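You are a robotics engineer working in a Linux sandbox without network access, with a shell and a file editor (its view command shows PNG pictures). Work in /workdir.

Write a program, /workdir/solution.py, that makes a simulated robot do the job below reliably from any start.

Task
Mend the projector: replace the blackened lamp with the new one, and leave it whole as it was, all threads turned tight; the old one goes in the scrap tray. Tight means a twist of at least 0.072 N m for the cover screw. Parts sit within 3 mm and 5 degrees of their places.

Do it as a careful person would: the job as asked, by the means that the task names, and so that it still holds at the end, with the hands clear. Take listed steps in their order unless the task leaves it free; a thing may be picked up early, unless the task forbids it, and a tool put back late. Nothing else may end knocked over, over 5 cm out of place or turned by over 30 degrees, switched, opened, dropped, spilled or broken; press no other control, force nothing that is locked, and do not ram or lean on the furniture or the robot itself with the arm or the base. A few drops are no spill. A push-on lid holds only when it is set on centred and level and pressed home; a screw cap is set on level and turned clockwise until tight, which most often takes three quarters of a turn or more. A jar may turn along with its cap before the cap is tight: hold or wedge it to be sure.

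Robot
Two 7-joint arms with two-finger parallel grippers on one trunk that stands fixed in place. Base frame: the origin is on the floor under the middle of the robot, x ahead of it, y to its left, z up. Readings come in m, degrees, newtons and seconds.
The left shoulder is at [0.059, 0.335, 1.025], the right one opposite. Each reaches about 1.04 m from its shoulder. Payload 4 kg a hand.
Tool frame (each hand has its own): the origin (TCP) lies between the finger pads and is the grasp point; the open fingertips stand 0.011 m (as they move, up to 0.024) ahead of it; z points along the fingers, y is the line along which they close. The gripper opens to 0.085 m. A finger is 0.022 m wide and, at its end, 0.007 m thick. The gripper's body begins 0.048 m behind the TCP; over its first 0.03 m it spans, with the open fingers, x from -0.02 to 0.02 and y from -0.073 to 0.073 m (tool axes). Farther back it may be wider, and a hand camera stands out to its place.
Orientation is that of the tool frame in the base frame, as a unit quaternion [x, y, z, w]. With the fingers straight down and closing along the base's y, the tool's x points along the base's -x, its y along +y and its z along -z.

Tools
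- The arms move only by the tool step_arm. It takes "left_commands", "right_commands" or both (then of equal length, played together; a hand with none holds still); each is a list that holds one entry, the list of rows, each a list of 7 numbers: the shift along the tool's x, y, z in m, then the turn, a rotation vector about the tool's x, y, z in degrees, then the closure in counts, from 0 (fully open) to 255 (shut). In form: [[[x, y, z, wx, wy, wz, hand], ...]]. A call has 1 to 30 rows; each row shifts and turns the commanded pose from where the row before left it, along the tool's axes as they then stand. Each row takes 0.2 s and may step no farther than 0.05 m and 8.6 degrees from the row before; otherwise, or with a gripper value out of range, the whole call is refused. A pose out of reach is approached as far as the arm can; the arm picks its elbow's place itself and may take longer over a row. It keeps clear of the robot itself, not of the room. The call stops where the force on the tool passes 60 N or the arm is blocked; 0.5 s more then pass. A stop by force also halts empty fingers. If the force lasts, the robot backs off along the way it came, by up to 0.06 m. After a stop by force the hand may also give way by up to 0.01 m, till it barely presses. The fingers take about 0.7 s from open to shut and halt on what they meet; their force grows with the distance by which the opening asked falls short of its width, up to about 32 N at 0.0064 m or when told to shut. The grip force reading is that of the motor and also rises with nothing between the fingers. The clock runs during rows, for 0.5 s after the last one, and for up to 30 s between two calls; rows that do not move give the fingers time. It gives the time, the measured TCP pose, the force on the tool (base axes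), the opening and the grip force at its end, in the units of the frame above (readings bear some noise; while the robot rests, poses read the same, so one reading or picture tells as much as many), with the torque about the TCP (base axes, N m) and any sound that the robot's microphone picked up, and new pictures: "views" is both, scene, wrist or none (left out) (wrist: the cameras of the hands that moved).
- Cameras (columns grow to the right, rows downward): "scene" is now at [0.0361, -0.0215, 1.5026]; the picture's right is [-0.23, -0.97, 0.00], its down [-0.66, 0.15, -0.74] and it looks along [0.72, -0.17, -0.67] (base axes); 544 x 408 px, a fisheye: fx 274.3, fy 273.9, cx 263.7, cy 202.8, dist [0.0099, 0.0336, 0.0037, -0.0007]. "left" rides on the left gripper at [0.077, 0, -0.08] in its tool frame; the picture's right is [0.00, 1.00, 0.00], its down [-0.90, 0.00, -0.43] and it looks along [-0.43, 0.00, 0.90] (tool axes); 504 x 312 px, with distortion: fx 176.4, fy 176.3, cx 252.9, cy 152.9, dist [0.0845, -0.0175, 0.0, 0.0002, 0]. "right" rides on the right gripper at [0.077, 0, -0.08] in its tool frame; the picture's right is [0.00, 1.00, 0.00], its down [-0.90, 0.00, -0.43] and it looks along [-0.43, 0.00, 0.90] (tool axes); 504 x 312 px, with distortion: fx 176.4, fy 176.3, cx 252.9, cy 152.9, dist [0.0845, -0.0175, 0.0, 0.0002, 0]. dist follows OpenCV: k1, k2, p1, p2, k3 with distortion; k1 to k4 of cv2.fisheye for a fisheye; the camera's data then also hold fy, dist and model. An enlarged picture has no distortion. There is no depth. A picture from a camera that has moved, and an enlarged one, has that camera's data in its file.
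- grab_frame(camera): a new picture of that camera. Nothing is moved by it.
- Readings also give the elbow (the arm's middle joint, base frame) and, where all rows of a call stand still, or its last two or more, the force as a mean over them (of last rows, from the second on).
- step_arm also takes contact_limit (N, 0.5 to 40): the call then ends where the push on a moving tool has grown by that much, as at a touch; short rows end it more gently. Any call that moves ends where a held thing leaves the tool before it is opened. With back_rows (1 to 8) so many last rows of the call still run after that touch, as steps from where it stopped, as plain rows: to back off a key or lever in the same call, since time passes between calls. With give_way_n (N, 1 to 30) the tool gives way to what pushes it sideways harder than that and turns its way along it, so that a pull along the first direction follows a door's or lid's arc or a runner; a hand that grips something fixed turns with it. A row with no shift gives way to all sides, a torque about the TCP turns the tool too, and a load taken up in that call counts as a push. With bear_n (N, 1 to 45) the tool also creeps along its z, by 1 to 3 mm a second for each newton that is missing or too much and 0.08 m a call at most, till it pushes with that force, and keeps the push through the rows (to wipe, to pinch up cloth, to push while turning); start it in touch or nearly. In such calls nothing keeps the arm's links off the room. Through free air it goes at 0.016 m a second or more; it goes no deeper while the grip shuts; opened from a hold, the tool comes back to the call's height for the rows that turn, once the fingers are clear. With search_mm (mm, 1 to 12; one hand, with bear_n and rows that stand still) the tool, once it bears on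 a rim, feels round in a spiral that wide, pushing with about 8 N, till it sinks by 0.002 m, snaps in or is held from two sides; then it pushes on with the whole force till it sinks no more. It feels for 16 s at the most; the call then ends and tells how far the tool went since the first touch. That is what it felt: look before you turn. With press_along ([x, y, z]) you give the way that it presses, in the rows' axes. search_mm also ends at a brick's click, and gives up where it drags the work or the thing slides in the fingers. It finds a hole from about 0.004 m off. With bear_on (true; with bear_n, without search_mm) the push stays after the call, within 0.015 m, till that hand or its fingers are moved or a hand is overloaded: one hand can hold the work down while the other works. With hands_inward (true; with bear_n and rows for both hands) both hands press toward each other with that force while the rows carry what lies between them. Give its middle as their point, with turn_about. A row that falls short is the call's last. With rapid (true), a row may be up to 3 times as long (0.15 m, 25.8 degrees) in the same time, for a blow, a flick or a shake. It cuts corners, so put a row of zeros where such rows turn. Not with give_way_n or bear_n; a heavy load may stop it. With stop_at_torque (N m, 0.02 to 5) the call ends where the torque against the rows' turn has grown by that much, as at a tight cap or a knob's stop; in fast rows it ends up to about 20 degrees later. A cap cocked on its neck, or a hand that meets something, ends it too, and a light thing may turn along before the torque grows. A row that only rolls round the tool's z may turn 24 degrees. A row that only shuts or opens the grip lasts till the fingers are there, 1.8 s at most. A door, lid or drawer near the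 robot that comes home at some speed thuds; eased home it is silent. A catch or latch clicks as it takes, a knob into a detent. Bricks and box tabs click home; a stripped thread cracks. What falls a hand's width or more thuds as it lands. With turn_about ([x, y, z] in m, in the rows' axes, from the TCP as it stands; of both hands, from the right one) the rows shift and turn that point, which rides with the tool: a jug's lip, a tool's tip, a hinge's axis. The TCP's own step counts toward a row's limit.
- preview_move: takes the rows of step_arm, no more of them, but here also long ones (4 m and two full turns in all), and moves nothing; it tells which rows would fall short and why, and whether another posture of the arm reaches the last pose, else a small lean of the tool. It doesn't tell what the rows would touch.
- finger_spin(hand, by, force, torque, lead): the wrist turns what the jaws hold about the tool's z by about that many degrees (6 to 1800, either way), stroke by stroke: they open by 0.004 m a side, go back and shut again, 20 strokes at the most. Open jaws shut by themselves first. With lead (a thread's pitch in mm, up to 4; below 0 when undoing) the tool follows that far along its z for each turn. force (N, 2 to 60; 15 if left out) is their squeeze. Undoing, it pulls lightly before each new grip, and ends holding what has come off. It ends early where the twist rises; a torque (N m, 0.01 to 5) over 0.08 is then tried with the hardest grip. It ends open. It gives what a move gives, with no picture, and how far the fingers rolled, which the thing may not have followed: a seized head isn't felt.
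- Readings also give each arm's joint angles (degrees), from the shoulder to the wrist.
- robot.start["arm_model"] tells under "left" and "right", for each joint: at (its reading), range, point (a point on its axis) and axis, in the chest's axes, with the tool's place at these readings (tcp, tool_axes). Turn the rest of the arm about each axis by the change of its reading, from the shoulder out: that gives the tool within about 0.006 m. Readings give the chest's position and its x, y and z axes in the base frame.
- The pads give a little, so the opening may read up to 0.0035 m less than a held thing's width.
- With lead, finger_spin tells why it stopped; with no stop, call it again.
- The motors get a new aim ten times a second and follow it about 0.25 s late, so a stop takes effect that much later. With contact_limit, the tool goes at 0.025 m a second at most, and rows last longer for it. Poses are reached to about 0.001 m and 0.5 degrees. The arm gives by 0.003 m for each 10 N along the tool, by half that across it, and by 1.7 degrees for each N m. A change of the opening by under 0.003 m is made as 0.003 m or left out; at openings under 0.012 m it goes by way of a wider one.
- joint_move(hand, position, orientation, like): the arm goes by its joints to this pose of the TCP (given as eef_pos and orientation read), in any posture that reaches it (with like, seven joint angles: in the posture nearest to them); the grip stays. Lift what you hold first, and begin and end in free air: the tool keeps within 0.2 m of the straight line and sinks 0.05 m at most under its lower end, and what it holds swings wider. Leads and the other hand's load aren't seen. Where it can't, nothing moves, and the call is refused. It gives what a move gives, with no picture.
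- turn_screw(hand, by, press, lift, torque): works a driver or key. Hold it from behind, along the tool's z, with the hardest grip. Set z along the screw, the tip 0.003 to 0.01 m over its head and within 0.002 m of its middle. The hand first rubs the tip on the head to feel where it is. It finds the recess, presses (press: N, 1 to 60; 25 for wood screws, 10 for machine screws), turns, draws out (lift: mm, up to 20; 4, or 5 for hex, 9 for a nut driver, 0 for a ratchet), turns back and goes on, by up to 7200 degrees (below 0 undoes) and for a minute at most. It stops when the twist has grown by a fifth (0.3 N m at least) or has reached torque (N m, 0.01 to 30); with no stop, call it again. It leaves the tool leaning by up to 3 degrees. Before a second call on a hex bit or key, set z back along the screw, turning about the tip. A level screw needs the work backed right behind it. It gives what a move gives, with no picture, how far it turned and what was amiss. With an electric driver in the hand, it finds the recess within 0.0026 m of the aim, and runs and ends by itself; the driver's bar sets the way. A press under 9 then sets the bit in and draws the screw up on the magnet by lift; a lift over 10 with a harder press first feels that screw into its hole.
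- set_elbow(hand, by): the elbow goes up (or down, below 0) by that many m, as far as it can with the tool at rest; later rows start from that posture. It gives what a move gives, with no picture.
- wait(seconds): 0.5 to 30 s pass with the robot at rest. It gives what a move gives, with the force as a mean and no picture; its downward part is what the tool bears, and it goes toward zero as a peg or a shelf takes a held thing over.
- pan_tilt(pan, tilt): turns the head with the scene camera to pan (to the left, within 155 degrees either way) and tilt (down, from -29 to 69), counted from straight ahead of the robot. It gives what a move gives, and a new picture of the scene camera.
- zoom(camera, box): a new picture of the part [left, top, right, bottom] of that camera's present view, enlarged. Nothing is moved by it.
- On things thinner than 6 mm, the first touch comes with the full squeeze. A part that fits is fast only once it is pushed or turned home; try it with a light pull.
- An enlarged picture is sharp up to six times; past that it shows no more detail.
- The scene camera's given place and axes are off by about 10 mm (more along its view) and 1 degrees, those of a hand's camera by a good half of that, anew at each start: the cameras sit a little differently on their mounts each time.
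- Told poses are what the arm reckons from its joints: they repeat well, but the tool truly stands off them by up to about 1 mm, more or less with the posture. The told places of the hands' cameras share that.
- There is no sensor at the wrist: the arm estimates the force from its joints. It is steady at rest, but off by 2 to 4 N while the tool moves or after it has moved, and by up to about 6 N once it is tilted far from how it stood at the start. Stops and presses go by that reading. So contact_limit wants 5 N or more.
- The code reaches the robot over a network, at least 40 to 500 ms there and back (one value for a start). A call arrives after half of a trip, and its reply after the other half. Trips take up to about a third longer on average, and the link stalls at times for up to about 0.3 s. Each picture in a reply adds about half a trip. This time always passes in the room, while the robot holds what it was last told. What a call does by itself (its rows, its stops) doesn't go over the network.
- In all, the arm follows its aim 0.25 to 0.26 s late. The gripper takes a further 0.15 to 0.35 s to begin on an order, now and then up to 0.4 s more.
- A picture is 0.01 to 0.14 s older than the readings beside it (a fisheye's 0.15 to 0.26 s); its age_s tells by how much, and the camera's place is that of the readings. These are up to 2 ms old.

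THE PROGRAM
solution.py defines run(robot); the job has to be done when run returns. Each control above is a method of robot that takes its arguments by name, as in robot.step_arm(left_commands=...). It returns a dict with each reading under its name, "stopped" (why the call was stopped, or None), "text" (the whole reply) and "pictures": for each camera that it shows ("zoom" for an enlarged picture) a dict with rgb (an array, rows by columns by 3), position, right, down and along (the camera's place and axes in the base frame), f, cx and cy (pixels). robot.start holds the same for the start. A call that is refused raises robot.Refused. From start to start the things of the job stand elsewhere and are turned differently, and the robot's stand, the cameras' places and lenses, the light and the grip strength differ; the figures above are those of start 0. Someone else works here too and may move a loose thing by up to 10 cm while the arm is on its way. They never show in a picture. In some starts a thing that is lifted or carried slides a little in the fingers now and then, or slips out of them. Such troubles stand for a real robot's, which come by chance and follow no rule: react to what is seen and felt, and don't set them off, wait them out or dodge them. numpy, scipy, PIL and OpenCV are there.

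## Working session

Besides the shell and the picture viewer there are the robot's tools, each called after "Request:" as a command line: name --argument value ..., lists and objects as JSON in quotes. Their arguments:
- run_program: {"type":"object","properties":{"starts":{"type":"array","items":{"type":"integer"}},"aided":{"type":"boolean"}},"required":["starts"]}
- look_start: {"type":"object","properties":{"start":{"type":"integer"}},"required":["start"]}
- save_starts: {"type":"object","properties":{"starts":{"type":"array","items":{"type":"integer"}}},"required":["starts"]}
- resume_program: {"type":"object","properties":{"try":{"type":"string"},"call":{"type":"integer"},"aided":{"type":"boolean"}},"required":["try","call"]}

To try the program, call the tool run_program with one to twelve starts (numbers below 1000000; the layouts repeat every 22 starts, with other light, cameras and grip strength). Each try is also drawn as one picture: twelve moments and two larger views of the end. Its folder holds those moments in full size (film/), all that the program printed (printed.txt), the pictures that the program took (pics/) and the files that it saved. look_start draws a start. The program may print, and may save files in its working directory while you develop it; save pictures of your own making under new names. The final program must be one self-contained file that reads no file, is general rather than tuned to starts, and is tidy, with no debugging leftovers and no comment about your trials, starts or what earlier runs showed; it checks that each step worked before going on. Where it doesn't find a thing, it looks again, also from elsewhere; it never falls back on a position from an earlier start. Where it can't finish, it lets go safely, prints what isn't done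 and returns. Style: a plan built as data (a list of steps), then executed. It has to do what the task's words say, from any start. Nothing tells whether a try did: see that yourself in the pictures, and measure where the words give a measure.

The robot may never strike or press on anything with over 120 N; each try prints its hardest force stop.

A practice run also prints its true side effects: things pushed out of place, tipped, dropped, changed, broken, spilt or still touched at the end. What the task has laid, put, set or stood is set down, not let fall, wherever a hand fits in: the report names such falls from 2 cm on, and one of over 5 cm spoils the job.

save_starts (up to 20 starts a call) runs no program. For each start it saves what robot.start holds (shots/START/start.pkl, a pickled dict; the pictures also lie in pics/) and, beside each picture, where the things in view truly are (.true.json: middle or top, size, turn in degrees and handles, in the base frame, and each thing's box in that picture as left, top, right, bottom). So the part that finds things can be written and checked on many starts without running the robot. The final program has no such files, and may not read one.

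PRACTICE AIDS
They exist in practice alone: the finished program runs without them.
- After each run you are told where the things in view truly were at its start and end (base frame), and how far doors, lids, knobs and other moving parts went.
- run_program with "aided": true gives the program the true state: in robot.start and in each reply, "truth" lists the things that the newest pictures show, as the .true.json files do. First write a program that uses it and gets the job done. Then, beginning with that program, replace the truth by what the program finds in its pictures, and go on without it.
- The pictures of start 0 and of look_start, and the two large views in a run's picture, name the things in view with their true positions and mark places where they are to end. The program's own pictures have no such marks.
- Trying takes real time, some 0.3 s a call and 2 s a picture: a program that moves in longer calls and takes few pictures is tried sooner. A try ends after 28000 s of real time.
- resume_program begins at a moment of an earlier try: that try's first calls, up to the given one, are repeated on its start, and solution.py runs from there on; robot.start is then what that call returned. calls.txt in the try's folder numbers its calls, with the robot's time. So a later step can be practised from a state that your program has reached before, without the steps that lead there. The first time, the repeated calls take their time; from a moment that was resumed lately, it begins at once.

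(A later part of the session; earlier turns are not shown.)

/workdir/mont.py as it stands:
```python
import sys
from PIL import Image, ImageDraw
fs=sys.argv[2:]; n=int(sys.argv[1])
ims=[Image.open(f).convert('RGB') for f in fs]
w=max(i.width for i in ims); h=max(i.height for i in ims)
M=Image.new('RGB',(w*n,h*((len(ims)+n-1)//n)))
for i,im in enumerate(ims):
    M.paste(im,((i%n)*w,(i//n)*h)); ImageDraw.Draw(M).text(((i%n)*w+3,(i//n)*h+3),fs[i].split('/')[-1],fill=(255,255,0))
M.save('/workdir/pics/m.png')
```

```bash
cd /workdir && cat dev/hooks.py build.sh resume.sh smoke.sh lg.sh; cat dev/ed.py
```

```text
# ======== DEV HOOKS
import builtins, time, os, traceback
from PIL import Image
np.set_printoptions(precision=4,suppress=True,linewidth=200)
T0=time.time(); STATE={'t':0,'truth':{},'n':0,'calls':0,'last':{}}
def log(*a):
    with open('log.txt','a') as f: builtins.print('%5.0f c%d'%(STATE['t'],STATE['calls']),*a,file=f)
def print(*a): builtins.print(*[str(x)[:110] for x in a]); log(*a)
class Proxy:
    def __init__(s,r): s.r=r; s.start=r.start; s.Refused=r.Refused
    def __getattr__(s,n):
        f=getattr(s.r,n)
        def g(**k):
            try: r=f(**k)
            except s.Refused as e: log('    REFUSED',n,str(e)[:150]); raise
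            STATE['calls']+=1; STATE['t']=r.get('t',STATE['t'])
            if 't' in r and 'left_eef_pos' in r: STATE['last']=r
            if r.get('truth'):
                STATE['truth']={}
                for t in r['truth']:
                    if 'centre' in t: STATE['truth'].setdefault(t['name'],[]).append(t)
            if n=='step_arm':
                h='left' if 'left_commands' in k else 'right'
                ex=' | '.join(l for l in r['text'].split('\n') if not l.startswith(('left_','right_','t:','chest','head','right joints','left joints','stopped')))
                o={a:b for a,b in k.items() if 'commands' not in a and a!='press_along'}
                if VERBOSE or STATE.get('more',0)>0 or r['stopped'] or ex.strip() or 'bear_n' in k:
                    log('   ',h,len(k[h+'_commands'][0]),o,r[h+'_eef_pos'],'F',r[h+'_contact_force'],'T',r[h+'_ft_torque'][2],'w',r[h+'_gripper_width'],'g',r[h+'_grip_force'],'j',[round(a) for a in r[h+'_joint angles']],(r['stopped'] or '')[:70],ex[:200])
            if n=='step_arm': STATE['more']=2 if 'bear_n' in k and len(k[h+'_commands'][0])>10 else STATE.get('more',0)-1
            if n=='joint_move': log('    JOINT_MOVE',r[k['hand']+'_joint angles'])
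            if n=='set_elbow': log('    ELBOW',STATE['j'][k['hand']],r[k['hand']+'_joint angles'],r['stopped'])
            if 'left_joint angles' in r: STATE['j']={h:r[h+'_joint angles'] for h in('left','right')}
            if n=='preview_move': log('    preview',r['text'][:120])
            if n=='zoom': STATE['pic']=r['pictures']['zoom']
            return r
        return g
VERBOSE=False
TN={'projector':('projector',(-.0595,0,.0028)),'new lamp':('lamp',(0,0,.0285)),'blackened lamp':('blackened lamp',(0,0,.0285)),'scrap tray':('scrap tray',(0,0,.0125)),'screwdriver':('stubby screwdriver',(-.0028,0,.0477)),'heat shield':('heat shield',(0,0,.033)),'cover':('lamp cover',(0,0,.0358))}
def versus(part,pose):
    if pose is None or part.name not in TN: return ''
    n,c=TN[part.name]; t=STATE['truth'].get(n)
    if not t: return 'no truth'
    t=t[0]; return 'err %s yaw %.1f/%s tilt %.1f/%s'%(((apply(pose,c)-t['centre'])*1000).round(1),wrapped(yaw_of(pose)),t['yaw'],angle_between(pose[:3,2],Z),t['tilt'])
def keep(view,shapes,pose,tag):
    im=view.raw.copy(); STATE['n']+=1
    if pose is not None:
        for t,_,px,n in outline(view,shapes,pose,5):
            for u in px:
                if abs(u)<3000: cv2.circle(im,(int(round(u.real)),int(round(u.imag))),0,(0,255,0),-1)
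    n='v%03d_%s'%(STATE['n'],tag.replace(' ','')); Image.fromarray(im).save(n+'.jpg',quality=90)
    import pickle; pickle.dump(dict(pic=view.pic,hand=view.hand,camera=view.camera,pose=pose,truth=STATE['truth']),open(n+'.pkl','wb')); return n[:4]
_vi=View.__init__
def vi(s,p,h,m): _vi(s,p,h,m); s.raw=p['rgb']; s.pic=p; STATE['view']=s
View.__init__=vi
_loc=locate
def locate(view,shapes,*a):
    m=_loc(view,shapes,*a); STATE['loc']=(view,shapes,m); return m
_fit=fit
def fit(views,*a,**k):
    m=_fit(views,*a,**k); STATE.setdefault('fits',[]).append(m.score); return m
def wrap(cls,name,after=None,before=None):
    f=getattr(cls,name)
    def g(s,*a,**k):
        if before: before(s,*a)
        r=f(s,*a,**k)
        if after: after(s,r,*a)
        return r
    setattr(cls,name,g)
def a_ex(s,m,arm,part,guess,*a):
    v,sh,_=STATE['loc']; log('  examine',arm.name,part.name,keep(v,sh,m.pose,part.name),'score %.2f'%m.score,m.pose[:3,3],'d %.2f'%distance(v.eye,m.pose[:3,3]),versus(part,m.pose))
wrap(Bench,'examine',a_ex)
def b_cg(arm): STATE['grip']=arm.grip; STATE['fits']=[]
def a_cg(arm,r):
    v=STATE['view']; D=inverse(STATE['grip'])@arm.grip; p=arm.held
    log('  grip',p.name,keep(v,p.shapes,v.hand@arm.grip,'grip'),'sc %.2f'%max(STATE['fits']),'moved',((arm.grip-STATE['grip'])[:3,3]*1000).round(1),'turn',turn_of(arm.grip@inverse(STATE['grip'])).round(1),'w',arm.opening,'new',versus(p,v.hand@arm.grip))
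wrap(Arm,'check_grip',a_cg,b_cg)
wrap(Head,'calibrate',lambda s,r,sh,p:log('  head',keep(STATE['view'],[],None,'head'),(s.mount[:3,3]*1000).round(1),turn_of(s.mount).round(2),'%.2f'%STATE['fits'][-1]))
wrap(Bench,'check_seat',lambda s,r,arm,part:log('  seat',part.name,keep(STATE['view'],part.shapes,part.pose,'seat'),np.round(STATE['fits'][-3:],2),versus(part,part.pose)))
wrap(Job,'best_swing',lambda s,r,arm,screw,way,lead:log('  swing',arm.name,s.screws.index(screw),'radial %.0f'%arm.bearing_to(s.hole_of(screw)),'gate',GATEWAYS.index(r.gateway),'merit %.0f entry %.0f start %.0f angle %.0f'%(r.merit,r.entry,r.start,r.angle),'w',arm.opening,'tilt %.0f'%angle_between(s.driver_over(arm,screw,0,0)[:3,2],-Z)))
wrap(Arm,'calibrate',lambda s,r:log('  mount',s.name,((inverse(CAMERA_MOUNT)@s.mount)[:3,3]*1000).round(1),turn_of(inverse(CAMERA_MOUNT)@s.mount).round(2),'%.2f'%STATE['fits'][-1]))
_si=sightings
def sightings(views,part,*a):
    t=time.time(); r=_si(views,part,*a); log('  sightings',part.name,'%.1fs'%(time.time()-t),keep(views[-1],part.shapes,r[0].pose if r else None,'wide'),[(round(m.score,2),apply(m.pose,part.middle).round(3).tolist()) for m in r[:3]],versus(part,r[0].pose) if r else ''); return r
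def hand(arm,p): return '%s %s tilt %.0f posture %s'%(arm.name,p[:3,3],angle_between(p[:3,2],-Z),np.round(arm.posture(p),3))
_ap=Bench.approach
def ap(s,thing,plan,look):
    def p():
        o=plan(); log('  plan',thing.name,'cost %.1f'%o.cost,hand(o.arm,o.pose if not o.arm.held else o.pose@inverse(o.arm.grip))); return o
    return _ap(s,thing,p,look)
Bench.approach=ap
wrap(Bench,'take',lambda s,arm,part,*a:log('  taken',part.name,'w',arm.opening,'g',STATE['last'][arm.name+'_grip_force'],'j',STATE['last'][arm.name+'_joint angles']))
wrap(Bench,'free_spots',lambda s,r,part:log('  spots',keep(STATE['view'],[],None,'spots'),[p[:2].round(2).tolist() for p in r]))
wrap(Bench,'push_home',lambda s,r,arm,home,p:log('  home',((arm.pose@arm.grip-home)[:3,3]*1000).round(1)),lambda s,arm,home,p:log('  touched',((arm.pose@arm.grip-home)[:3,3]*1000).round(1),hand(arm,arm.pose)))
def tscrew(job,screw):
    h=job.hole_of(screw); return [(t['yaw'],t['tilt'],t['foot_top_z'][1],((np.array(t['centre'])-h)[:2]*1000).round(1).tolist()) for t in STATE['truth'].get('cover screw',[]) if distance(t['centre'][:2],h[:2])<.02]
def a_sl(s,r,screw):
    v,sh,m=STATE['loc']; log('  slots',s.screws.index(screw),keep(v,sh,m.pose,'slots'),'score %.2f'%m.score,'bearing %.1f'%((r+yaw_of(s.projector.pose))%90),'off',((m.pose[:2,3]-s.hole_of(screw)[:2])*1000).round(1),'true',[t[0]%90 for t in tscrew(s,screw)],tscrew(s,screw))
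wrap(Job,'slots_of',a_sl)
wrap(Job,'spin',lambda s,r,screw,way,st:log('  spin',s.screws.index(screw),way,len(st),'height %.1f hold %s seated %.1f'%(r[0]*1000,r[1],screw.seated*1000)))
import pickle,base64,zlib
PARTS=['projector','leaflet','tray','driver','new_lamp','old_lamp','shield','cover']
class Pk(pickle.Pickler):
    def persistent_id(s,o):
        j=STATE['job']
        if o is j.arms[0].robot: return 'robot'
        for n in PARTS:
            if o is getattr(j,n): return n
        for i,a in enumerate(j.arms):
            if o is a: return 'arm%d'%i
        for n in('BY_BULB','BY_BASE','BY_SLEEVE','BY_SIDES','BY_HANDLE'):
            if o is globals()[n]: return n
def snapshot(job,name):
    import io
    d=dict(job={k:v for k,v in vars(job).items() if k not in PARTS+['arms','parts','screws','head']},head=job.head.mount,screws=[vars(s) for s in job.screws],
      arms=[{k:({a:b for a,b in v.items() if a!='rgb'} if k=='lens' else v) for k,v in vars(a).items() if k!='chain'} for a in job.arms],
      parts={n:{k:v for k,v in vars(getattr(job,n)).items() if k in('pose','origin','lost_at')} for n in PARTS},calls=STATE['calls'])
    f=io.BytesIO(); Pk(f).dump(d); open('snap_%s_c%d.pkl'%(name,STATE['calls']),'wb').write(f.getvalue())
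def restore(job,blob):
    import io
    class U(pickle.Unpickler):
        def persistent_load(s,n): return job.arms[0].robot if n=='robot' else job.arms[int(n[3])] if n.startswith('arm') else globals()[n] if n.startswith('BY_') else getattr(job,n)
    d=U(io.BytesIO(blob)).load(); vars(job).update(d['job']); job.head.mount=d['head']
    for s,v in zip(job.screws,d['screws']): vars(s).update(v)
    for a,v in zip(job.arms,d['arms']): vars(a).update(v)
    for n,v in d['parts'].items(): vars(getattr(job,n)).update(v)
    STATE['calls']=d['calls']
MODEL={'arm_model': {'left': {'at': [-12.52, 21.29, -35.29, 82.82, 12.2, 79.58, 156.92], 'range': [[-175.0, 175.0], [-126.0, 126.0], [-175.0, 175.0], [2.0, 145.0], [-175.0, 175.0], [-117.0, 117.0], [-175.0, 175.0]], 'point': [[0.06, 0.33, -0.1284], [0.0588, 0.3352, 0.0], [0.132, 0.358, 0.196], [0.2043, 0.3688, 0.3934], [0.3908, 0.2824, 0.3577], [0.4866, 0.2414, 0.3389], [0.4869, 0.2407, 0.1715]], 'axis': [[0.0, 0.0, -1.0], [-0.2168, 0.9762, 0.0], [0.3544, 0.0787, 0.9318], [0.3486, 0.9135, -0.2098], [0.9052, -0.3862, -0.1775], [0.3921, 0.9199, -0.0019], [0.0024, -0.003, -1.0]], 'slides': [False, False, False, False, False, False, False], 'tcp': [0.4873, 0.2403, 0.0294], 'tool_axes': [[-1.0, 0.0001, -0.0024], [0.0001, 1.0, -0.0031], [0.0024, -0.003, -1.0]]}, 'right': {'at': [1.68, 16.34, -32.42, 79.4, 8.65, 86.79, 146.54], 'range': [[-175.0, 175.0], [-126.0, 126.0], [-175.0, 175.0], [2.0, 145.0], [-175.0, 175.0], [-117.0, 117.0], [-175.0, 175.0]], 'point': [[0.06, -0.33, -0.1284], [0.0602, -0.3354, 0.0], [0.1195, -0.34, 0.2019], [0.1752, -0.333, 0.4047], [0.3452, -0.2127, 0.3938], [0.4333, -0.1542, 0.3878], [0.433, -0.154, 0.2203]], 'axis': [[0.0, 0.0, 1.0], [-0.0293, 0.9996, 0.0], [-0.2811, -0.0082, -0.9596], [-0.5389, 0.8287, 0.1508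], [-0.8322, -0.5516, 0.0569], [-0.5524, 0.8336, 0.0006], [0.001, 0.0, 1.0]], 'slides': [False, False, False, False, False, False, False], 'tcp': [0.4329, -0.154, 0.0783], 'tool_axes': [[-1.0, -0.0014, 0.001], [-0.0014, 1.0, 0.0], [-0.001, 0.0, -1.0]]}}}
RESUME=None; EXPERIMENT=None
_ji=Job.__init__
def ji(s,robot):
    if RESUME:
        r=robot.pan_tilt(pan=0,tilt=45); r.update(MODEL); r['pictures'].update(left=None,right=None); robot.start=r
    _ji(s,robot); STATE['job']=s
    if RESUME:
        restore(s,zlib.decompress(base64.b64decode(RESUME))); STATE['calls']+=1
        for a in s.arms: a.read(r)
Job.__init__=ji
_run=run
def run(robot):
    global PLAN
    def mk(i,st):
        def act(job,*a):
            log('STEP',i,st.task,'real %.0f'%(time.time()-T0)); snapshot(job,'%02d'%i)
            try: getattr(job,st.action.__name__)(*a)
            except (Trouble,robot.Refused) as e: log('TROUBLE',e,[f.name for f in traceback.extract_tb(e.__traceback__) if f.name!='g'][1:]); snapshot(job,'trouble'); raise
        return st._replace(action=act)
    PLAN=[mk(i,s) for i,s in enumerate(PLAN) if KEEP(i)]
    try:
        _run(Proxy(robot))
        if EXPERIMENT: EXPERIMENT(STATE['job'])
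    except Exception as e: log(traceback.format_exc()); builtins.print('CRASH',repr(e)[:100])
    log('END real %.0f'%(time.time()-T0))
KEEP=lambda i:True
#!/bin/bash
# ./build.sh final | ./build.sh dev ['extra python']
cd /workdir; cat src/*.py > solution.py
if [ "$1" = dev ]; then cat dev/hooks.py >> solution.py; echo -e "$2" >> solution.py; fi
python3 -m py_compile solution.py && wc -l solution.py
#!/bin/bash
# resume.sh SNAPFILE 'extra python' : dev build that restores the snapshot
cd /workdir; b=$(python3 -c "import zlib,base64,sys;print(base64.b64encode(zlib.compress(open('$1','rb').read())).decode())")
n=$(basename $1 | sed -E 's/snap_0?([0-9]+)_.*/\1/'); case $n in snap*) n=99;; esac
./build.sh dev "RESUME='$b'\nKEEP=lambda i:i>=$n\n$2"
#!/bin/bash
mkdir -p /tmp/smoke; cd /tmp/smoke; rm -f *; python3 -m pyflakes /workdir/solution.py 2>/dev/null | grep -i undefined; python3 - <<'PY'
import runpy,pickle
class R:
    start=pickle.load(open('/workdir/shots/0/start.pkl','rb'))
    class Refused(Exception): pass
    def __getattr__(s,n):
        def f(**k): raise SystemExit('smoke ok: first call '+n)
        return f
runpy.run_path('/workdir/solution.py')['run'](R())
PY
#!/bin/bash
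# lg.sh RUN START FROMPATTERN [grep -v pattern] [head]
sed -n "/$3/,\$p" /workdir/runs/$1_start$2/log.txt | grep -Ev "${4:-sightings}" | sed -E 's/ stopped in row ([0-9]+) \((left|right) hand\): the force on the tool.*/ TOUCH \1/; s/  +/ /g' | cut -c1-${W:-190} | head -${5:-60}
def sub(f,a,b,n=1):
    f='/workdir/src/'+f; s=open(f).read(); assert s.count(a)>=1,(f,a); assert n==0 or s.count(a)==1,('many',f,a); open(f,'w').write(s.replace(a,b))
def between(f,a,b,new):
    f='/workdir/src/'+f; s=open(f).read(); i=s.index(a); k=len(s) if b is None else s.index(b,i+1); open(f,'w').write(s[:i]+new+s[k:])
H,P,V,A,B,J,L='00_head.py 10_parts.py 20_vision.py 30_arm.py 40_bench.py 50_job.py 60_plan.py'.split()
```

```bash
cd /workdir && for s in 6 10 16 13; do echo "== $s"; grep -E "examine .* projector|STEP" runs/044_start$s/log.txt | sed -E 's/ +/ /g; s/\[0\.[0-9]+ +-?0\.[0-9]* +(0\.[0-9]+) *\]/z \1/; s/examine //; s/projector //; s/tilt.*//' | cut -c1-100 | awk '/STEP/{printf "S%s ", $4; next}{printf "%s|", $0; printf "\n"}' | sed -E 's/.*(S[0-9]+ )?[0-9]+ c[0-9]+ (left|right) v[0-9]+ score/\2/' | head -45 | paste - - ; done | cut -c1-170
```

```text
== 6
left 0.97 z 0.8063 d 0.40 err [ 0.2 -0.1 -0.9] yaw -116.3/-116.0 |	left 0.98 z 0.8061 d 0.40 err [ 0.1 0.1 -1.1] yaw -116.2/-116.0 |
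right 0.98 z 0.8071 d 0.23 err [ 2. -0.7 -0.1] yaw -116.3/-116.0 |	right 0.98 z 0.8072 d 0.23 err [ 1.3 -0.3 0. ] yaw -116.3/-116.0 |
right 0.98 z 0.8063 d 0.27 err [ 1.3 -0.9 -0.9] yaw -116.4/-116.0 |	right 0.98 z 0.8064 d 0.26 err [ 1.1 -0.9 -0.8] yaw -116.4/-116.0 |
right 0.98 z 0.8074 d 0.23 err [1.4 0.1 0.2] yaw -116.2/-116.0 |	right 0.98 z 0.8072 d 0.23 err [ 1.4 -0.1 -0. ] yaw -116.3/-116.0 |
left 0.98 z 0.8077 d 0.23 err [-0.1 0.8 0.5] yaw -116.1/-116.0 |	left 0.98 z 0.8075 d 0.22 err [-0.2 -0.1 0.3] yaw -116.4/-116.0 |
left 0.97 z 0.8077 d 0.24 err [-0.2 -0.8 0.5] yaw -116.3/-116.0 |	left 0.87 z 0.8081 d 0.24 err [-1.2 0.8 0.9] yaw -115.6/-116.0 |
left 0.83 z 0.8073 d 0.22 err [0.1 1.1 0.1] yaw -115.8/-116.0 |	right 0.69 z 0.8072 d 0.25 err [ 0.3 0.1 -0. ] yaw -115.6/-116.0 |
right 0.88 z 0.8071 d 0.24 err [ 0.4 -0. -0.1] yaw -115.7/-116.0 |	left 0.90 z 0.8053 d 0.24 err [-0.9 1.2 -1.9] yaw -115.5/-116.0 |
left 0.93 z 0.8089 d 0.24 err [-0.4 1.1 1.7] yaw -115.9/-116.0 |	left 0.95 z 0.8005 d 0.24 err [ 0.1 1.6 -6.7] yaw -116.6/-116.0 |
left 0.79 z 0.8069 d 0.23 err [-1.6 0.6 -0.3] yaw -118.3/-119.0 |	left 0.97 z 0.8076 d 0.24 err [-1.4 0.3 0.4] yaw -120.7/-121.0 |
left 0.97 z 0.8079 d 0.23 err [-0.9 1. 0.7] yaw -120.6/-121.0 |	left 0.98 z 0.8078 d 0.23 err [-0.9 0.6 0.6] yaw -120.8/-121.0 |
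left 0.98 z 0.8078 d 0.23 err [-1.2 0.8 0.6] yaw -120.6/-121.0 |	left 0.98 z 0.8077 d 0.23 err [-1.2 0.6 0.5] yaw -120.8/-121.0 |
left 0.98 z 0.8075 d 0.22 err [-1.2 0.8 0.3] yaw -120.9/-121.0 |	left 0.98 z 0.8072 d 0.23 err [-1.2 0.9 0. ] yaw -120.8/-121.0 |
left 0.98 z 0.8077 d 0.22 err [-1.3 0.8 0.5] yaw -120.9/-121.0 |	left 0.98 z 0.8075 d 0.22 err [-1.4 0.7 0.3] yaw -120.9/-121.0 |
left 0.98 z 0.8074 d 0.23 err [-1.2 0.7 0.2] yaw -120.9/-121.0 |	left 0.98 z 0.8072 d 0.22 err [-1.1 1. -0. ] yaw -121.0/-121.0 |
left 0.98 z 0.8072 d 0.23 err [-1.1 0.6 0. ] yaw -120.9/-121.0 |	left 0.98 z 0.8076 d 0.23 err [-1. 0.5 0.4] yaw -120.9/-121.0 |
left 0.98 z 0.8073 d 0.23 err [-1.2 0.4 0.1] yaw -120.9/-121.0 |	right 0.98 z 0.8064 d 0.27 err [ 0.2 -1.4 -0.8] yaw -121.1/-121.0 |
right 0.98 z 0.8066 d 0.27 err [-0.4 -1.2 -0.6] yaw -121.0/-121.0 |	right 0.99 z 0.8072 d 0.23 err [ 0.7 -0.9 0. ] yaw -121.0/-121.0 |
right 0.98 z 0.807 d 0.23 err [ 0.1 -0.8 -0.2] yaw -121.0/-121.0 |	S15 
== 10
left 0.98 z 0.8062 d 0.37 err [ 0.1 -1.3 -1. ] yaw -45.3/-45.0 |	left 0.99 z 0.8061 d 0.37 err [ 0.1 -1.4 -1.1] yaw -45.3/-45.0 |
left 0.99 z 0.8066 d 0.23 err [ 0.1 -1.2 -0.6] yaw -45.3/-45.0 |	left 0.99 z 0.8066 d 0.23 err [ 0.1 -0.8 -0.6] yaw -45.2/-45.0 |
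left 0.99 z 0.8068 d 0.26 err [ 0.1 -0.7 -0.4] yaw -45.1/-45.0 |	left 0.97 z 0.8063 d 0.27 err [ 1.1 -1.1 -0.9] yaw -45.2/-45.0 |
left 0.98 z 0.8067 d 0.23 err [-0.2 -0.8 -0.5] yaw -45.2/-45.0 |	left 0.99 z 0.8068 d 0.23 err [-0.1 -0.6 -0.4] yaw -45.2/-45.0 |
left 0.99 z 0.8067 d 0.27 err [ 0.5 -0.7 -0.5] yaw -45.2/-45.0 |	left 0.99 z 0.8063 d 0.23 err [ 0.5 -0.5 -0.9] yaw -45.2/-45.0 |
left 0.98 z 0.806 d 0.25 err [-0.5 -1.2 -1.2] yaw -45.2/-45.0 |	left 0.98 z 0.8062 d 0.23 err [ 0.6 -0.6 -1. ] yaw -46.1/-45.0 |
left 0.99 z 0.8063 d 0.25 err [ 0.5 -0.5 -0.9] yaw -46.1/-45.0 |	left 0.94 z 0.8092 d 0.25 err [ 0.4 -1.4 2. ] yaw -45.2/-45.0 |
left 0.79 z 0.8071 d 0.24 err [ 0. -1.9 -0.1] yaw -45.0/-45.0 |	left 0.83 z 0.8065 d 0.24 err [-0.2 -1.5 -0.7] yaw -45.0/-45.0 |
left 0.86 z 0.8064 d 0.24 err [-0. -1.7 -0.8] yaw -45.0/-45.0 |	left 0.90 z 0.8058 d 0.26 err [-0.4 -1.3 -1.4] yaw -45.1/-45.0 |
left 0.91 z 0.806 d 0.25 err [-0.3 -1.6 -1.2] yaw -45.1/-45.0 |	left 0.93 z 0.804 d 0.25 err [ 0.3 -1.5 -3.2] yaw -45.4/-45.0 |
left 0.99 z 0.8064 d 0.25 err [ 0.5 -1.1 -0.8] yaw -45.4/-45.0 |	left 0.98 z 0.8059 d 0.25 err [ 0.1 -1.8 -1.3] yaw -45.4/-45.0 |
left 0.99 z 0.8064 d 0.23 err [ 0.1 -2.1 -0.8] yaw -44.9/-45.0 |	left 0.98 z 0.806 d 0.25 err [-0. -1.9 -1.2] yaw -44.9/-45.0 |
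left 0.99 z 0.806 d 0.23 err [ 0.2 -2.3 -1.2] yaw -45.0/-45.0 |	left 0.98 z 0.8061 d 0.23 err [-0. -2. -1.1] yaw -44.9/-45.0 |
left 0.98 z 0.8062 d 0.23 err [ 0.3 -1.9 -1. ] yaw -45.1/-45.0 |	left 0.98 z 0.8062 d 0.23 err [ 0.2 -1.9 -1. ] yaw -45.1/-45.0 |
left 0.98 z 0.8063 d 0.23 err [ 0.1 -2.1 -0.9] yaw -45.1/-45.0 |	left 0.98 z 0.8066 d 0.23 err [ 0.1 -2. -0.6] yaw -45.1/-45.0 |
left 0.98 z 0.8062 d 0.23 err [ 0.2 -2.2 -1. ] yaw -45.2/-45.0 |	left 0.98 z 0.8063 d 0.23 err [ 0.3 -2. -0.9] yaw -45.2/-45.0 |
left 0.98 z 0.8063 d 0.23 err [ 0.5 -2. -0.9] yaw -45.2/-45.0 |	left 0.98 z 0.8063 d 0.23 err [ 0.5 -2. -0.9] yaw -45.2/-45.0 |
left 0.98 z 0.8063 d 0.23 err [ 0.3 -1.9 -0.9] yaw -45.2/-45.0 |	left 0.98 z 0.8062 d 0.24 err [ 0.5 -1.9 -1. ] yaw -45.2/-45.0 |
left 0.98 z 0.8059 d 0.24 err [ 0.7 -2. -1.3] yaw -45.3/-45.0 |	left 0.98 z 0.8063 d 0.23 err [ 0.6 -2.1 -0.9] yaw -45.2/-45.0 |
left 0.97 z 0.8064 d 0.27 err [ 1.1 -2. -0.8] yaw -45.1/-45.0 |	left 0.98 z 0.8064 d 0.27 err [ 0.8 -1. -0.8] yaw -45.3/-45.0 |
left 0.98 z 0.8062 d 0.23 err [ 0.7 -1.3 -1. ] yaw -45.2/-45.0 |	left 0.99 z 0.8062 d 0.23 err [ 0.6 -1.2 -1. ] yaw -45.2/-45.0 |
S15 	
== 16
left 0.98 z 0.8074 d 0.38 err [ 1.2 -1. 0.2] yaw -30.9/-31.0 |	left 0.98 z 0.8074 d 0.38 err [ 1.3 -1. 0.2] yaw -30.9/-31.0 |
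left 0.99 z 0.8062 d 0.24 err [ 0.6 0.8 -1. ] yaw -30.8/-31.0 |	left 0.98 z 0.8066 d 0.23 err [ 0.4 0.6 -0.6] yaw -30.9/-31.0 |
left 0.99 z 0.8067 d 0.23 err [ 0.6 0.7 -0.5] yaw -30.8/-31.0 |	left 0.99 z 0.8069 d 0.23 err [ 0.2 0.9 -0.3] yaw -30.9/-31.0 |
left 0.98 z 0.8074 d 0.27 err [ 1.1 -0.4 0.2] yaw -30.8/-31.0 |	left 0.98 z 0.8077 d 0.27 err [ 1.3 -0.4 0.5] yaw -30.8/-31.0 |
left 0.99 z 0.8068 d 0.24 err [ 0.2 0.6 -0.4] yaw -30.8/-31.0 |	left 0.99 z 0.807 d 0.23 err [ 0.3 0.7 -0.2] yaw -30.8/-31.0 |
left 0.98 z 0.8066 d 0.24 err [ 0.2 0.3 -0.6] yaw -30.8/-31.0 |	left 0.98 z 0.807 d 0.21 err [ 0.5 0.6 -0.2] yaw -31.4/-31.0 |
left 0.98 z 0.8067 d 0.24 err [ 0.8 1.2 -0.5] yaw -31.7/-31.0 |	left 0.88 z 0.8093 d 0.24 err [ 0.9 -0.1 2.1] yaw -30.4/-31.0 |
left 0.84 z 0.8074 d 0.22 err [0.8 0.1 0.2] yaw -30.6/-31.0 |	left 0.92 z 0.8067 d 0.22 err [ 0.4 0.4 -0.5] yaw -30.6/-31.0 |
left 0.89 z 0.8065 d 0.22 err [ 0.6 0.2 -0.7] yaw -30.7/-31.0 |	left 0.87 z 0.8065 d 0.24 err [ 0.4 0.2 -0.7] yaw -30.5/-31.0 |
left 0.88 z 0.8076 d 0.24 err [ 1.1 -0.5 0.4] yaw -30.7/-31.0 |	left 0.93 z 0.8026 d 0.24 err [ 0.7 0.1 -4.6] yaw -30.8/-31.0 |
left 0.98 z 0.8069 d 0.23 err [-0.5 0.6 -0.3] yaw -31.4/-31.0 |	left 0.98 z 0.8065 d 0.24 err [-0.7 0.3 -0.7] yaw -31.3/-31.0 |
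left 0.99 z 0.8069 d 0.23 err [ 0.1 -0.8 -0.3] yaw -31.4/-31.0 |	left 0.98 z 0.8065 d 0.24 err [-0.2 -0.4 -0.7] yaw -31.3/-31.0 |
left 0.99 z 0.8069 d 0.23 err [ 0.3 -0.6 -0.3] yaw -31.4/-31.0 |	left 0.98 z 0.8068 d 0.21 err [ 0. -0.4 -0.4] yaw -31.5/-31.0 |
left 0.99 z 0.807 d 0.23 err [ 0. -1. -0.2] yaw -31.7/-32.0 |	left 0.98 z 0.8068 d 0.21 err [-0.2 -0.6 -0.4] yaw -31.7/-32.0 |
left 0.98 z 0.8071 d 0.23 err [ 0.2 -1.2 -0.1] yaw -31.7/-32.0 |	left 0.98 z 0.8068 d 0.21 err [-0.2 -0.7 -0.4] yaw -31.8/-32.0 |
left 0.99 z 0.8068 d 0.23 err [ 0.8 -1.2 -0.4] yaw -31.7/-32.0 |	left 0.98 z 0.8066 d 0.21 err [ 1. -0.6 -0.6] yaw -31.7/-32.0 |
left 0.98 z 0.8068 d 0.21 err [ 1. -0.7 -0.4] yaw -31.7/-32.0 |	left 0.99 z 0.8071 d 0.23 err [ 0.9 -1.1 -0.1] yaw -31.7/-32.0 |
left 0.98 z 0.8066 d 0.21 err [ 1. -0.2 -0.6] yaw -31.8/-32.0 |	left 0.99 z 0.8073 d 0.23 err [ 0.9 -0.7 0.1] yaw -31.7/-32.0 |
left 0.99 z 0.8068 d 0.24 err [ 1. -0.8 -0.4] yaw -31.7/-32.0 |	left 0.99 z 0.807 d 0.23 err [ 1.1 -0.9 -0.2] yaw -31.7/-32.0 |
left 0.98 z 0.8068 d 0.27 err [ 1.3 -0.5 -0.4] yaw -31.7/-32.0 |	left 0.97 z 0.806 d 0.27 err [ 1.7 -0.5 -1.2] yaw -31.9/-32.0 |
left 0.99 z 0.8065 d 0.23 err [ 1.1 -0.3 -0.7] yaw -31.8/-32.0 |	left 0.99 z 0.807 d 0.23 err [ 0.9 -0.1 -0.2] yaw -31.7/-32.0 |
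S15 	
== 13
left 0.98 z 0.8083 d 0.42 err [-0.1 0.3 1.1] yaw -77.0/-77.0 |	left 0.98 z 0.8082 d 0.42 err [-0. 0.2 1. ] yaw -76.9/-77.0 |
left 0.99 z 0.8074 d 0.24 err [-0.1 -0.1 0.2] yaw -77.0/-77.0 |	left 0.99 z 0.8079 d 0.23 err [-0.3 0.1 0.7] yaw -76.9/-77.0 |
right 0.98 z 0.8081 d 0.27 err [0.1 0.1 0.9] yaw -76.9/-77.0 |	right 0.98 z 0.8084 d 0.27 err [0.2 0.5 1.2] yaw -77.0/-77.0 |
left 0.99 z 0.807 d 0.24 err [-0.3 0.1 -0.2] yaw -77.0/-77.0 |	left 0.99 z 0.8079 d 0.23 err [-0.1 0.3 0.7] yaw -76.9/-77.0 |
left 0.98 z 0.8065 d 0.23 err [-0.5 0.3 -0.7] yaw -76.9/-77.0 |	left 0.98 z 0.807 d 0.23 err [ 0.3 -0.5 -0.2] yaw -76.9/-77.0 |
left 0.98 z 0.8073 d 0.23 err [ 0.2 -0.7 0.1] yaw -77.0/-77.0 |	left 0.98 z 0.8074 d 0.23 err [ 0.3 -0.6 0.2] yaw -77.0/-77.0 |
left 0.98 z 0.8071 d 0.23 err [ 0. -0.5 -0.1] yaw -76.9/-77.0 |	left 0.98 z 0.8072 d 0.23 err [ 0. -0.8 -0. ] yaw -77.1/-77.0 |
left 0.98 z 0.8073 d 0.23 err [ 0.2 -0.7 0.1] yaw -77.0/-77.0 |	left 0.98 z 0.8073 d 0.23 err [ 0.4 -0.6 0.1] yaw -77.0/-77.0 |
left 0.98 z 0.8075 d 0.23 err [-0.5 -0.9 0.3] yaw -77.2/-77.0 |	left 0.98 z 0.8072 d 0.23 err [-0.3 -0.7 0. ] yaw -77.1/-77.0 |
left 0.98 z 0.8071 d 0.23 err [ 0.3 -0.4 -0.1] yaw -77.1/-77.0 |	left 0.98 z 0.8072 d 0.23 err [-0.1 -0.8 0. ] yaw -77.2/-77.0 |
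left 0.98 z 0.8071 d 0.23 err [-0. -0.5 -0.1] yaw -77.2/-77.0 |	left 0.99 z 0.8073 d 0.23 err [-0.1 -0.8 0.1] yaw -77.1/-77.0 |
left 0.98 z 0.8073 d 0.23 err [-0.4 -0.7 0.1] yaw -77.2/-77.0 |	left 0.98 z 0.8073 d 0.23 err [-0.5 -0.9 0.1] yaw -77.1/-77.0 |
```

```bash
cd /workdir && grep -hE "examine .* screwdriver" runs/044_start{20,6,10,16,13}/log.txt | sed -E 's/ +/ /g' | cut -c1-150 | head -60; W=200 ./lg.sh 044 20 'STEP 3' 'sightings|slots|projector' 40
```

```text
 81 c49 examine right screwdriver v011 score 0.79 [ 0.6654 -0.3616 0.7561] d 0.26 err [-1.6 0.2 0.3] yaw 83.8/-95.0 tilt 83.5/0
 81 c50 examine right screwdriver v012 score 0.81 [ 0.665 -0.3619 0.7567] d 0.26 err [-2. -0.1 0.9] yaw 83.9/-95.0 tilt 83.5/0
 266 c141 examine right screwdriver v030 score 0.75 [ 0.6658 -0.3607 0.7543] d 0.21 err [-1.1 1.1 -1.5] yaw 83.8/-95.0 tilt 83.5/0
 306 c166 examine right screwdriver v035 score 0.75 [ 0.6659 -0.3605 0.7544] d 0.21 err [-1. 1.3 -1.4] yaw 83.8/-95.0 tilt 83.5/0
 345 c191 examine right screwdriver v040 score 0.76 [ 0.6654 -0.3604 0.7539] d 0.21 err [-0.7 1.4 -2. ] yaw 83.9/-95.0 tilt 83.5/0
 385 c216 examine right screwdriver v045 score 0.74 [ 0.6653 -0.3607 0.7539] d 0.21 err [-0.7 1.1 -1.9] yaw 83.9/-95.0 tilt 83.5/0
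 70 c49 examine right screwdriver v011 score 0.85 [ 0.6842 -0.1544 0.756 ] d 0.25 err [ 0.5 -2.4 0.2] yaw 92.1/-87.0 tilt 83.5/0
 70 c50 examine right screwdriver v012 score 0.85 [ 0.6842 -0.1551 0.7566] d 0.25 err [ 0.5 -3.1 0.7] yaw 92.1/-87.0 tilt 83.5/0
 157 c110 examine right screwdriver v025 score 0.87 [ 0.6845 -0.1522 0.7566] d 0.20 err [ 0.7 -0.2 0.8] yaw 92.2/-87.0 tilt 83.5/0
 315 c187 examine right screwdriver v036 score 0.81 [ 0.6852 -0.1522 0.7565] d 0.20 err [ 1. -0.1 0.8] yaw 91.5/-88.0 tilt 83.3/0
 1482 c800 examine right screwdriver v103 score 0.84 [ 0.6853 -0.1521 0.7569] d 0.20 err [ 1.1 -0.1 1.2] yaw 91.4/-88.0 tilt 83.3/0
 1624 c868 examine right screwdriver v111 score 0.34 [ 0.6965 -0.1239 0.7565] d 0.28 err [ 28.7 118. 2.9] yaw 94.6/118.0 tilt 83.3/100
 1624 c869 examine right screwdriver v112 score 0.30 [ 0.6954 -0.1246 0.7561] d 0.28 err [ 26.7 117.2 2.4] yaw 95.8/118.0 tilt 83.3/100
 1642 c879 examine right screwdriver v114 score 0.74 [ 0.6352 -0.1605 0.7537] d 0.28 err [-1.4 -3.8 -0.1] yaw -54.3/118.0 tilt 83.5/100
 1642 c880 examine right screwdriver v115 score 0.74 [ 0.6356 -0.16 0.7521] d 0.28 err [-0.8 -3.1 -1.7] yaw -54.2/118.0 tilt 83.5/100
 1653 c885 examine left screwdriver v116 score 0.19 [0.9323 0.2076 0.7548] d 0.33 err [226.1 423.6 1. ] yaw 153.5/118.0 tilt 83.5/100
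 1653 c886 examine left screwdriver v117 score 0.42 [0.955 0.2065 0.7548] d 0.34 err [246.8 417.8 1. ] yaw 159.7/118.0 tilt 83.5/100
 1660 c890 examine left screwdriver v118 score 0.48 [ 0.7059 -0.273 0.7551] d 0.30 err [ 19.4 -36.6 1.3] yaw 118.5/118.0 tilt 83.5/100
 1660 c891 examine left screwdriver v119 score 0.45 [ 0.7072 -0.2718 0.7558] d 0.30 err [ 19.9 -35.9 2. ] yaw 119.7/118.0 tilt 83.5/100
 1670 c896 examine right screwdriver v120 score 0.83 [ 0.6359 -0.1601 0.7467] d 0.23 err [-1.2 -3.7 -7.1] yaw -55.1/118.0 tilt 83.5/100
 1716 c923 examine right screwdriver v123 score 0.59 [ 0.687 -0.1429 0.7367] d 0.22 err [ 4. 2.2 -2.7] yaw 93.0/-93.0 tilt 65.2/100
 1724 c928 examine right screwdriver v124 score 0.55 [ 0.6913 -0.143 0.7369] d 0.30 err [ 3.9 1.6 -2.6] yaw 98.9/-93.0 tilt 65.2/100
 1724 c929 examine right screwdriver v125 score 0.54 [ 0.6917 -0.143 0.7364] d 0.30 err [ 4.3 1.7 -3. ] yaw 98.9/-93.0 tilt 65.2/100
 1741 c939 examine right screwdriver v127 score 0.87 [ 0.6887 -0.1512 0.7562] d 0.25 err [ 3.7 -1.3 2.4] yaw 94.8/-93.0 tilt 83.5/100
 1741 c940 examine right screwdriver v128 score 0.86 [ 0.6887 -0.1518 0.7569] d 0.25 err [ 3.7 -1.9 3. ] yaw 94.8/-93.0 tilt 83.5/100
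 83 c49 examine left screwdriver v011 score 0.74 [0.797 0.2927 0.7556] d 0.30 err [-1.2 -0.4 -0.2] yaw 142.2/-36.0 tilt 83.5/0
 83 c50 examine left screwdriver v012 score 0.73 [0.7974 0.2934 0.7555] d 0.30 err [-1.2 -0.3 -0.3] yaw 142.9/-36.0 tilt 83.5/0
 88 c54 examine left screwdriver v013 score 0.51 [0.6976 0.3816 0.7532] d 0.25 err [-30.8 25.6 -2.6] yaw -46.2/-36.0 tilt 83.5/0
 88 c55 examine left screwdriver v014 score 0.49 [0.6978 0.379 0.7507] d 0.26 err [-30.3 23.3 -5.2] yaw -45.7/-36.0 tilt 83.5/0
 98 c60 examine left screwdriver v015 score 0.27 [1.0069 0.6922 0.7541] d 0.33 err [211.7 337.8 -1.7] yaw -136.5/-36.0 tilt 83.5/0
 98 c61 examine left screwdriver v016 score 0.26 [1.0013 0.7032 0.7544] d 0.33 err [210.6 344.6 -1.4] yaw -129.1/-36.0 tilt 83.5/0
 286 c169 examine left screwdriver v038 score 0.76 [0.7978 0.2923 0.7542] d 0.22 err [-0.9 -1.6 -1.6] yaw 143.3/-36.0 tilt 83.5/0
 431 c246 examine left screwdriver v047 score 0.66 [0.7982 0.2978 0.7509] d 0.22 err [-0.9 -0.6 0.2] yaw 146.1/-37.0 tilt 77.2/0
 448 c260 examine left screwdriver v052 score 0.53 [0.8044 0.3079 0.7495] d 0.23 err [ 1.9 3.5 -1.2] yaw 154.5/-37.0 tilt 77.2/0
 453 c264 examine left screwdriver v053 score 0.75 [0.7959 0.295 0.7494] d 0.30 err [-1. -0.3 -1.3] yaw 141.2/-37.0 tilt 77.2/0
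 453 c265 examine left screwdriver v054 score 0.74 [0.7955 0.2945 0.749 ] d 0.30 err [-1.1 -0.5 -1.7] yaw 140.7/-37.0 tilt 77.2/0
 546 c313 examine left screwdriver v060 score 0.59 [0.7966 0.2988 0.7472] d 0.23 err [-0.8 0.5 -4.6] yaw 144.3/-38.0 tilt 77.4/1
 552 c317 examine left screwdriver v061 score 0.82 [0.7958 0.2971 0.7487] d 0.30 err [-0.7 0.1 -3.2] yaw 142.3/-38.0 tilt 77.4/1
 552 c318 examine left screwdriver v062 score 0.73 [0.7938 0.2948 0.7486] d 0.30 err [-1.3 -0.5 -3.2] yaw 139.6/-38.0 tilt 77.4/1
 1723 c963 examine left screwdriver v128 score 0.57 [0.7964 0.299 0.7468] d 0.23 err [-1. 0.7 -5. ] yaw 144.3/-38.0 tilt 77.4/1
 1733 c968 examine left screwdriver v129 score 0.74 [0.7941 0.2952 0.748 ] d 0.30 err [-1.1 -0.4 -3.8] yaw 140.0/-38.0 tilt 77.4/1
 1733 c969 examine left screwdriver v130 score 0.80 [0.7951 0.2963 0.7479] d 0.30 err [-0.9 -0.3 -3.9] yaw 141.6/-38.0 tilt 77.4/1
 1877 c1040 examine left screwdriver v139 score 0.72 [0.7927 0.2955 0.748 ] d 0.21 err [-0.2 -0.2 -2.8] yaw 143.4/-38.0 tilt 77.4/22
 82 c49 examine left screwdriver v011 score 0.70 [0.7996 0.2993 0.7549] d 0.29 err [ 0.1 1.3 -0.9] yaw 132.0/-47.0 tilt 83.5/0
 82 c50 examine left screwdriver v012 score 0.72 [0.7995 0.2991 0.7546] d 0.29 err [ 0. 1. -1.2] yaw 132.0/-47.0 tilt 83.5/0
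 88 c54 examine left screwdriver v013 score 0.49 [0.7089 0.4004 0.7543] d 0.25 err [-27.2 32.8 -1.5] yaw -47.4/-47.0 tilt 83.5/0
 88 c55 examine left screwdriver v014 score 0.50 [0.7028 0.3908 0.7513] d 0.26 err [-29. 27.7 -4.5] yaw -39.8/-47.0 tilt 83.5/0
 94 c59 examine left screwdriver v015 score 0.44 [0.7368 0.7867 0.7555] d 0.30 no truth
 94 c60 examine left screwdriver v016 score 0.43 [0.7413 0.778 0.7556] d 0.30 no truth
 134 c86 examine left screwdriver v024 score 0.78 [0.8001 0.2984 0.7548] d 0.20 err [ 0.4 0.3 -1. ] yaw 132.3/-47.0 tilt 83.5/0
 200 c118 examine left screwdriver v028 score 0.69 [0.8046 0.3025 0.7566] d 0.20 err [0.9 0.3 0.7] yaw 135.8/-48.0 tilt 83.5/0
 216 c132 examine left screwdriver v033 score 0.83 [0.8015 0.2998 0.7561] d 0.19 err [ 0.1 -0.1 0.3] yaw 131.8/-48.0 tilt 83.5/0
 345 c201 examine left screwdriver v042 score 0.81 [0.8023 0.3004 0.7566] d 0.18 err [ 0.6 0.2 -0.5] yaw 132.3/-48.0 tilt 83.8/9
 1591 c891 examine left screwdriver v116 score 0.79 [0.8025 0.3007 0.756 ] d 0.20 err [ 0.6 0.4 -1. ] yaw 132.6/-48.0 tilt 83.8/9
 1723 c958 examine left screwdriver v125 score 0.77 [0.8029 0.3011 0.7557] d 0.20 err [-0.1 0.7 -1.5] yaw 132.7/-48.0 tilt 83.9/10
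 74 c48 examine right screwdriver v011 score 0.87 [ 0.6545 -0.1394 0.7574] d 0.25 err [-0.6 -0.4 1.6] yaw 90.2/-89.0 tilt 83.5/0
 74 c49 examine right screwdriver v012 score 0.86 [ 0.6544 -0.1397 0.7578] d 0.25 err [-0.8 -0.6 2. ] yaw 90.2/-89.0 tilt 83.5/0
 182 c110 examine right screwdriver v025 score 0.82 [ 0.6549 -0.1383 0.7564] d 0.20 err [-0. 0.7 0.6] yaw 89.9/-89.0 tilt 83.5/0
 354 c193 examine right screwdriver v036 score 0.84 [ 0.6546 -0.138 0.7567] d 0.19 err [0.2 1.1 0.8] yaw 89.2/-90.0 tilt 83.6/0
 239 c127 STEP 3 break the cover screws loose real 280
 256 c137 plan screwdriver cost 0.5 right [ 0.6733 -0.2842 0.7791] tilt 20 posture [ 0.646 61.777 69.042 -118.768]
 266 c141 examine right screwdriver v030 score 0.75 [ 0.6658 -0.3607 0.7543] d 0.21 err [-1.1 1.1 -1.5] yaw 83.8/-95.0 tilt 83.5/0
 280 c149 TROUBLE the fingers did not get the screwdriver ['drive_screws', 'take_driver', 'take']
 288 c153 STEP 3 break the cover screws loose real 304
 298 c162 plan screwdriver cost 0.5 right [ 0.6743 -0.283 0.7767] tilt 20 posture [ 0.648 62.162 69.103 -118.916]
 306 c166 examine right screwdriver v035 score 0.75 [ 0.6659 -0.3605 0.7544] d 0.21 err [-1. 1.3 -1.4] yaw 83.8/-95.0 tilt 83.5/0
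 319 c174 TROUBLE the fingers did not get the screwdriver ['drive_screws', 'take_driver', 'take']
 327 c178 STEP 3 break the cover screws loose real 324
 338 c187 plan screwdriver cost 0.6 right [ 0.6743 -0.2828 0.7768] tilt 20 posture [ 0.648 62.166 69.124 -118.9 ]
 345 c191 examine right screwdriver v040 score 0.76 [ 0.6654 -0.3604 0.7539] d 0.21 err [-0.7 1.4 -2. ] yaw 83.9/-95.0 tilt 83.5/0
 359 c199 TROUBLE the fingers did not get the screwdriver ['drive_screws', 'take_driver', 'take']
 367 c203 STEP 3 break the cover screws loose real 345
 377 c212 plan screwdriver cost 0.6 right [ 0.6736 -0.2827 0.7762] tilt 20 posture [ 0.647 62.081 68.883 -118.899]
 385 c216 examine right screwdriver v045 score 0.74 [ 0.6653 -0.3607 0.7539] d 0.21 err [-0.7 1.1 -1.9] yaw 83.9/-95.0 tilt 83.5/0
 399 c224 TROUBLE the fingers did not get the screwdriver ['drive_screws', 'take_driver', 'take']
 399 c224 Could not break the cover screws loose: the fingers did not get the screwdriver.
 415 c230 Not done: break the cover screws loose; undo the first screw; undo the second screw; take the cover off; take the heat shield off; put the blackened lamp in the scrap tray; fit the new lamp;
 415 c230 END real 369
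```

```bash
cd /workdir && ls runs/044_start20/ | grep snap; ls runs/044_start2/ | grep snap; ls runs/044_start13/ | grep snap; sed -n 140,150p runs/044_start20/calls.txt | cut -c1-250; python3 mont.py 2 runs/044_start20/v030*.jpg runs/044_start20/v012*.jpg
```

```text
snap_00_c0.pkl
snap_01_c8.pkl
snap_02_c61.pkl
snap_03_c127.pkl
snap_03_c153.pkl
snap_03_c178.pkl
snap_03_c203.pkl
snap_trouble_c149.pkl
snap_trouble_c174.pkl
snap_trouble_c199.pkl
snap_trouble_c224.pkl
snap_00_c0.pkl
snap_01_c9.pkl
snap_02_c61.pkl
snap_02_c80.pkl
snap_02_c94.pkl
snap_02_c97.pkl
snap_trouble_c76.pkl
snap_trouble_c92.pkl
snap_trouble_c97.pkl
snap_trouble_c99.pkl
snap_00_c0.pkl
snap_01_c8.pkl
snap_02_c60.pkl
snap_03_c169.pkl
snap_03_c171.pkl
snap_03_c60.pkl
snap_04_c205.pkl
snap_04_c309.pkl
snap_04_c409.pkl
snap_04_c509.pkl
snap_trouble_c169.pkl
snap_trouble_c171.pkl
snap_trouble_c307.pkl
snap_trouble_c407.pkl
snap_trouble_c507.pkl
snap_trouble_c606.pkl
140 265.8 s step_arm
141 266.1 s zoom
142 268.1 s step_arm
143 269.6 s step_arm
144 272.6 s step_arm
145 273.9 s step_arm
146 275.2 s step_arm
147 276.5 s step_arm
148 277.8 s step_arm
149 280.1 s step_arm
150 281.6 s step_arm
```

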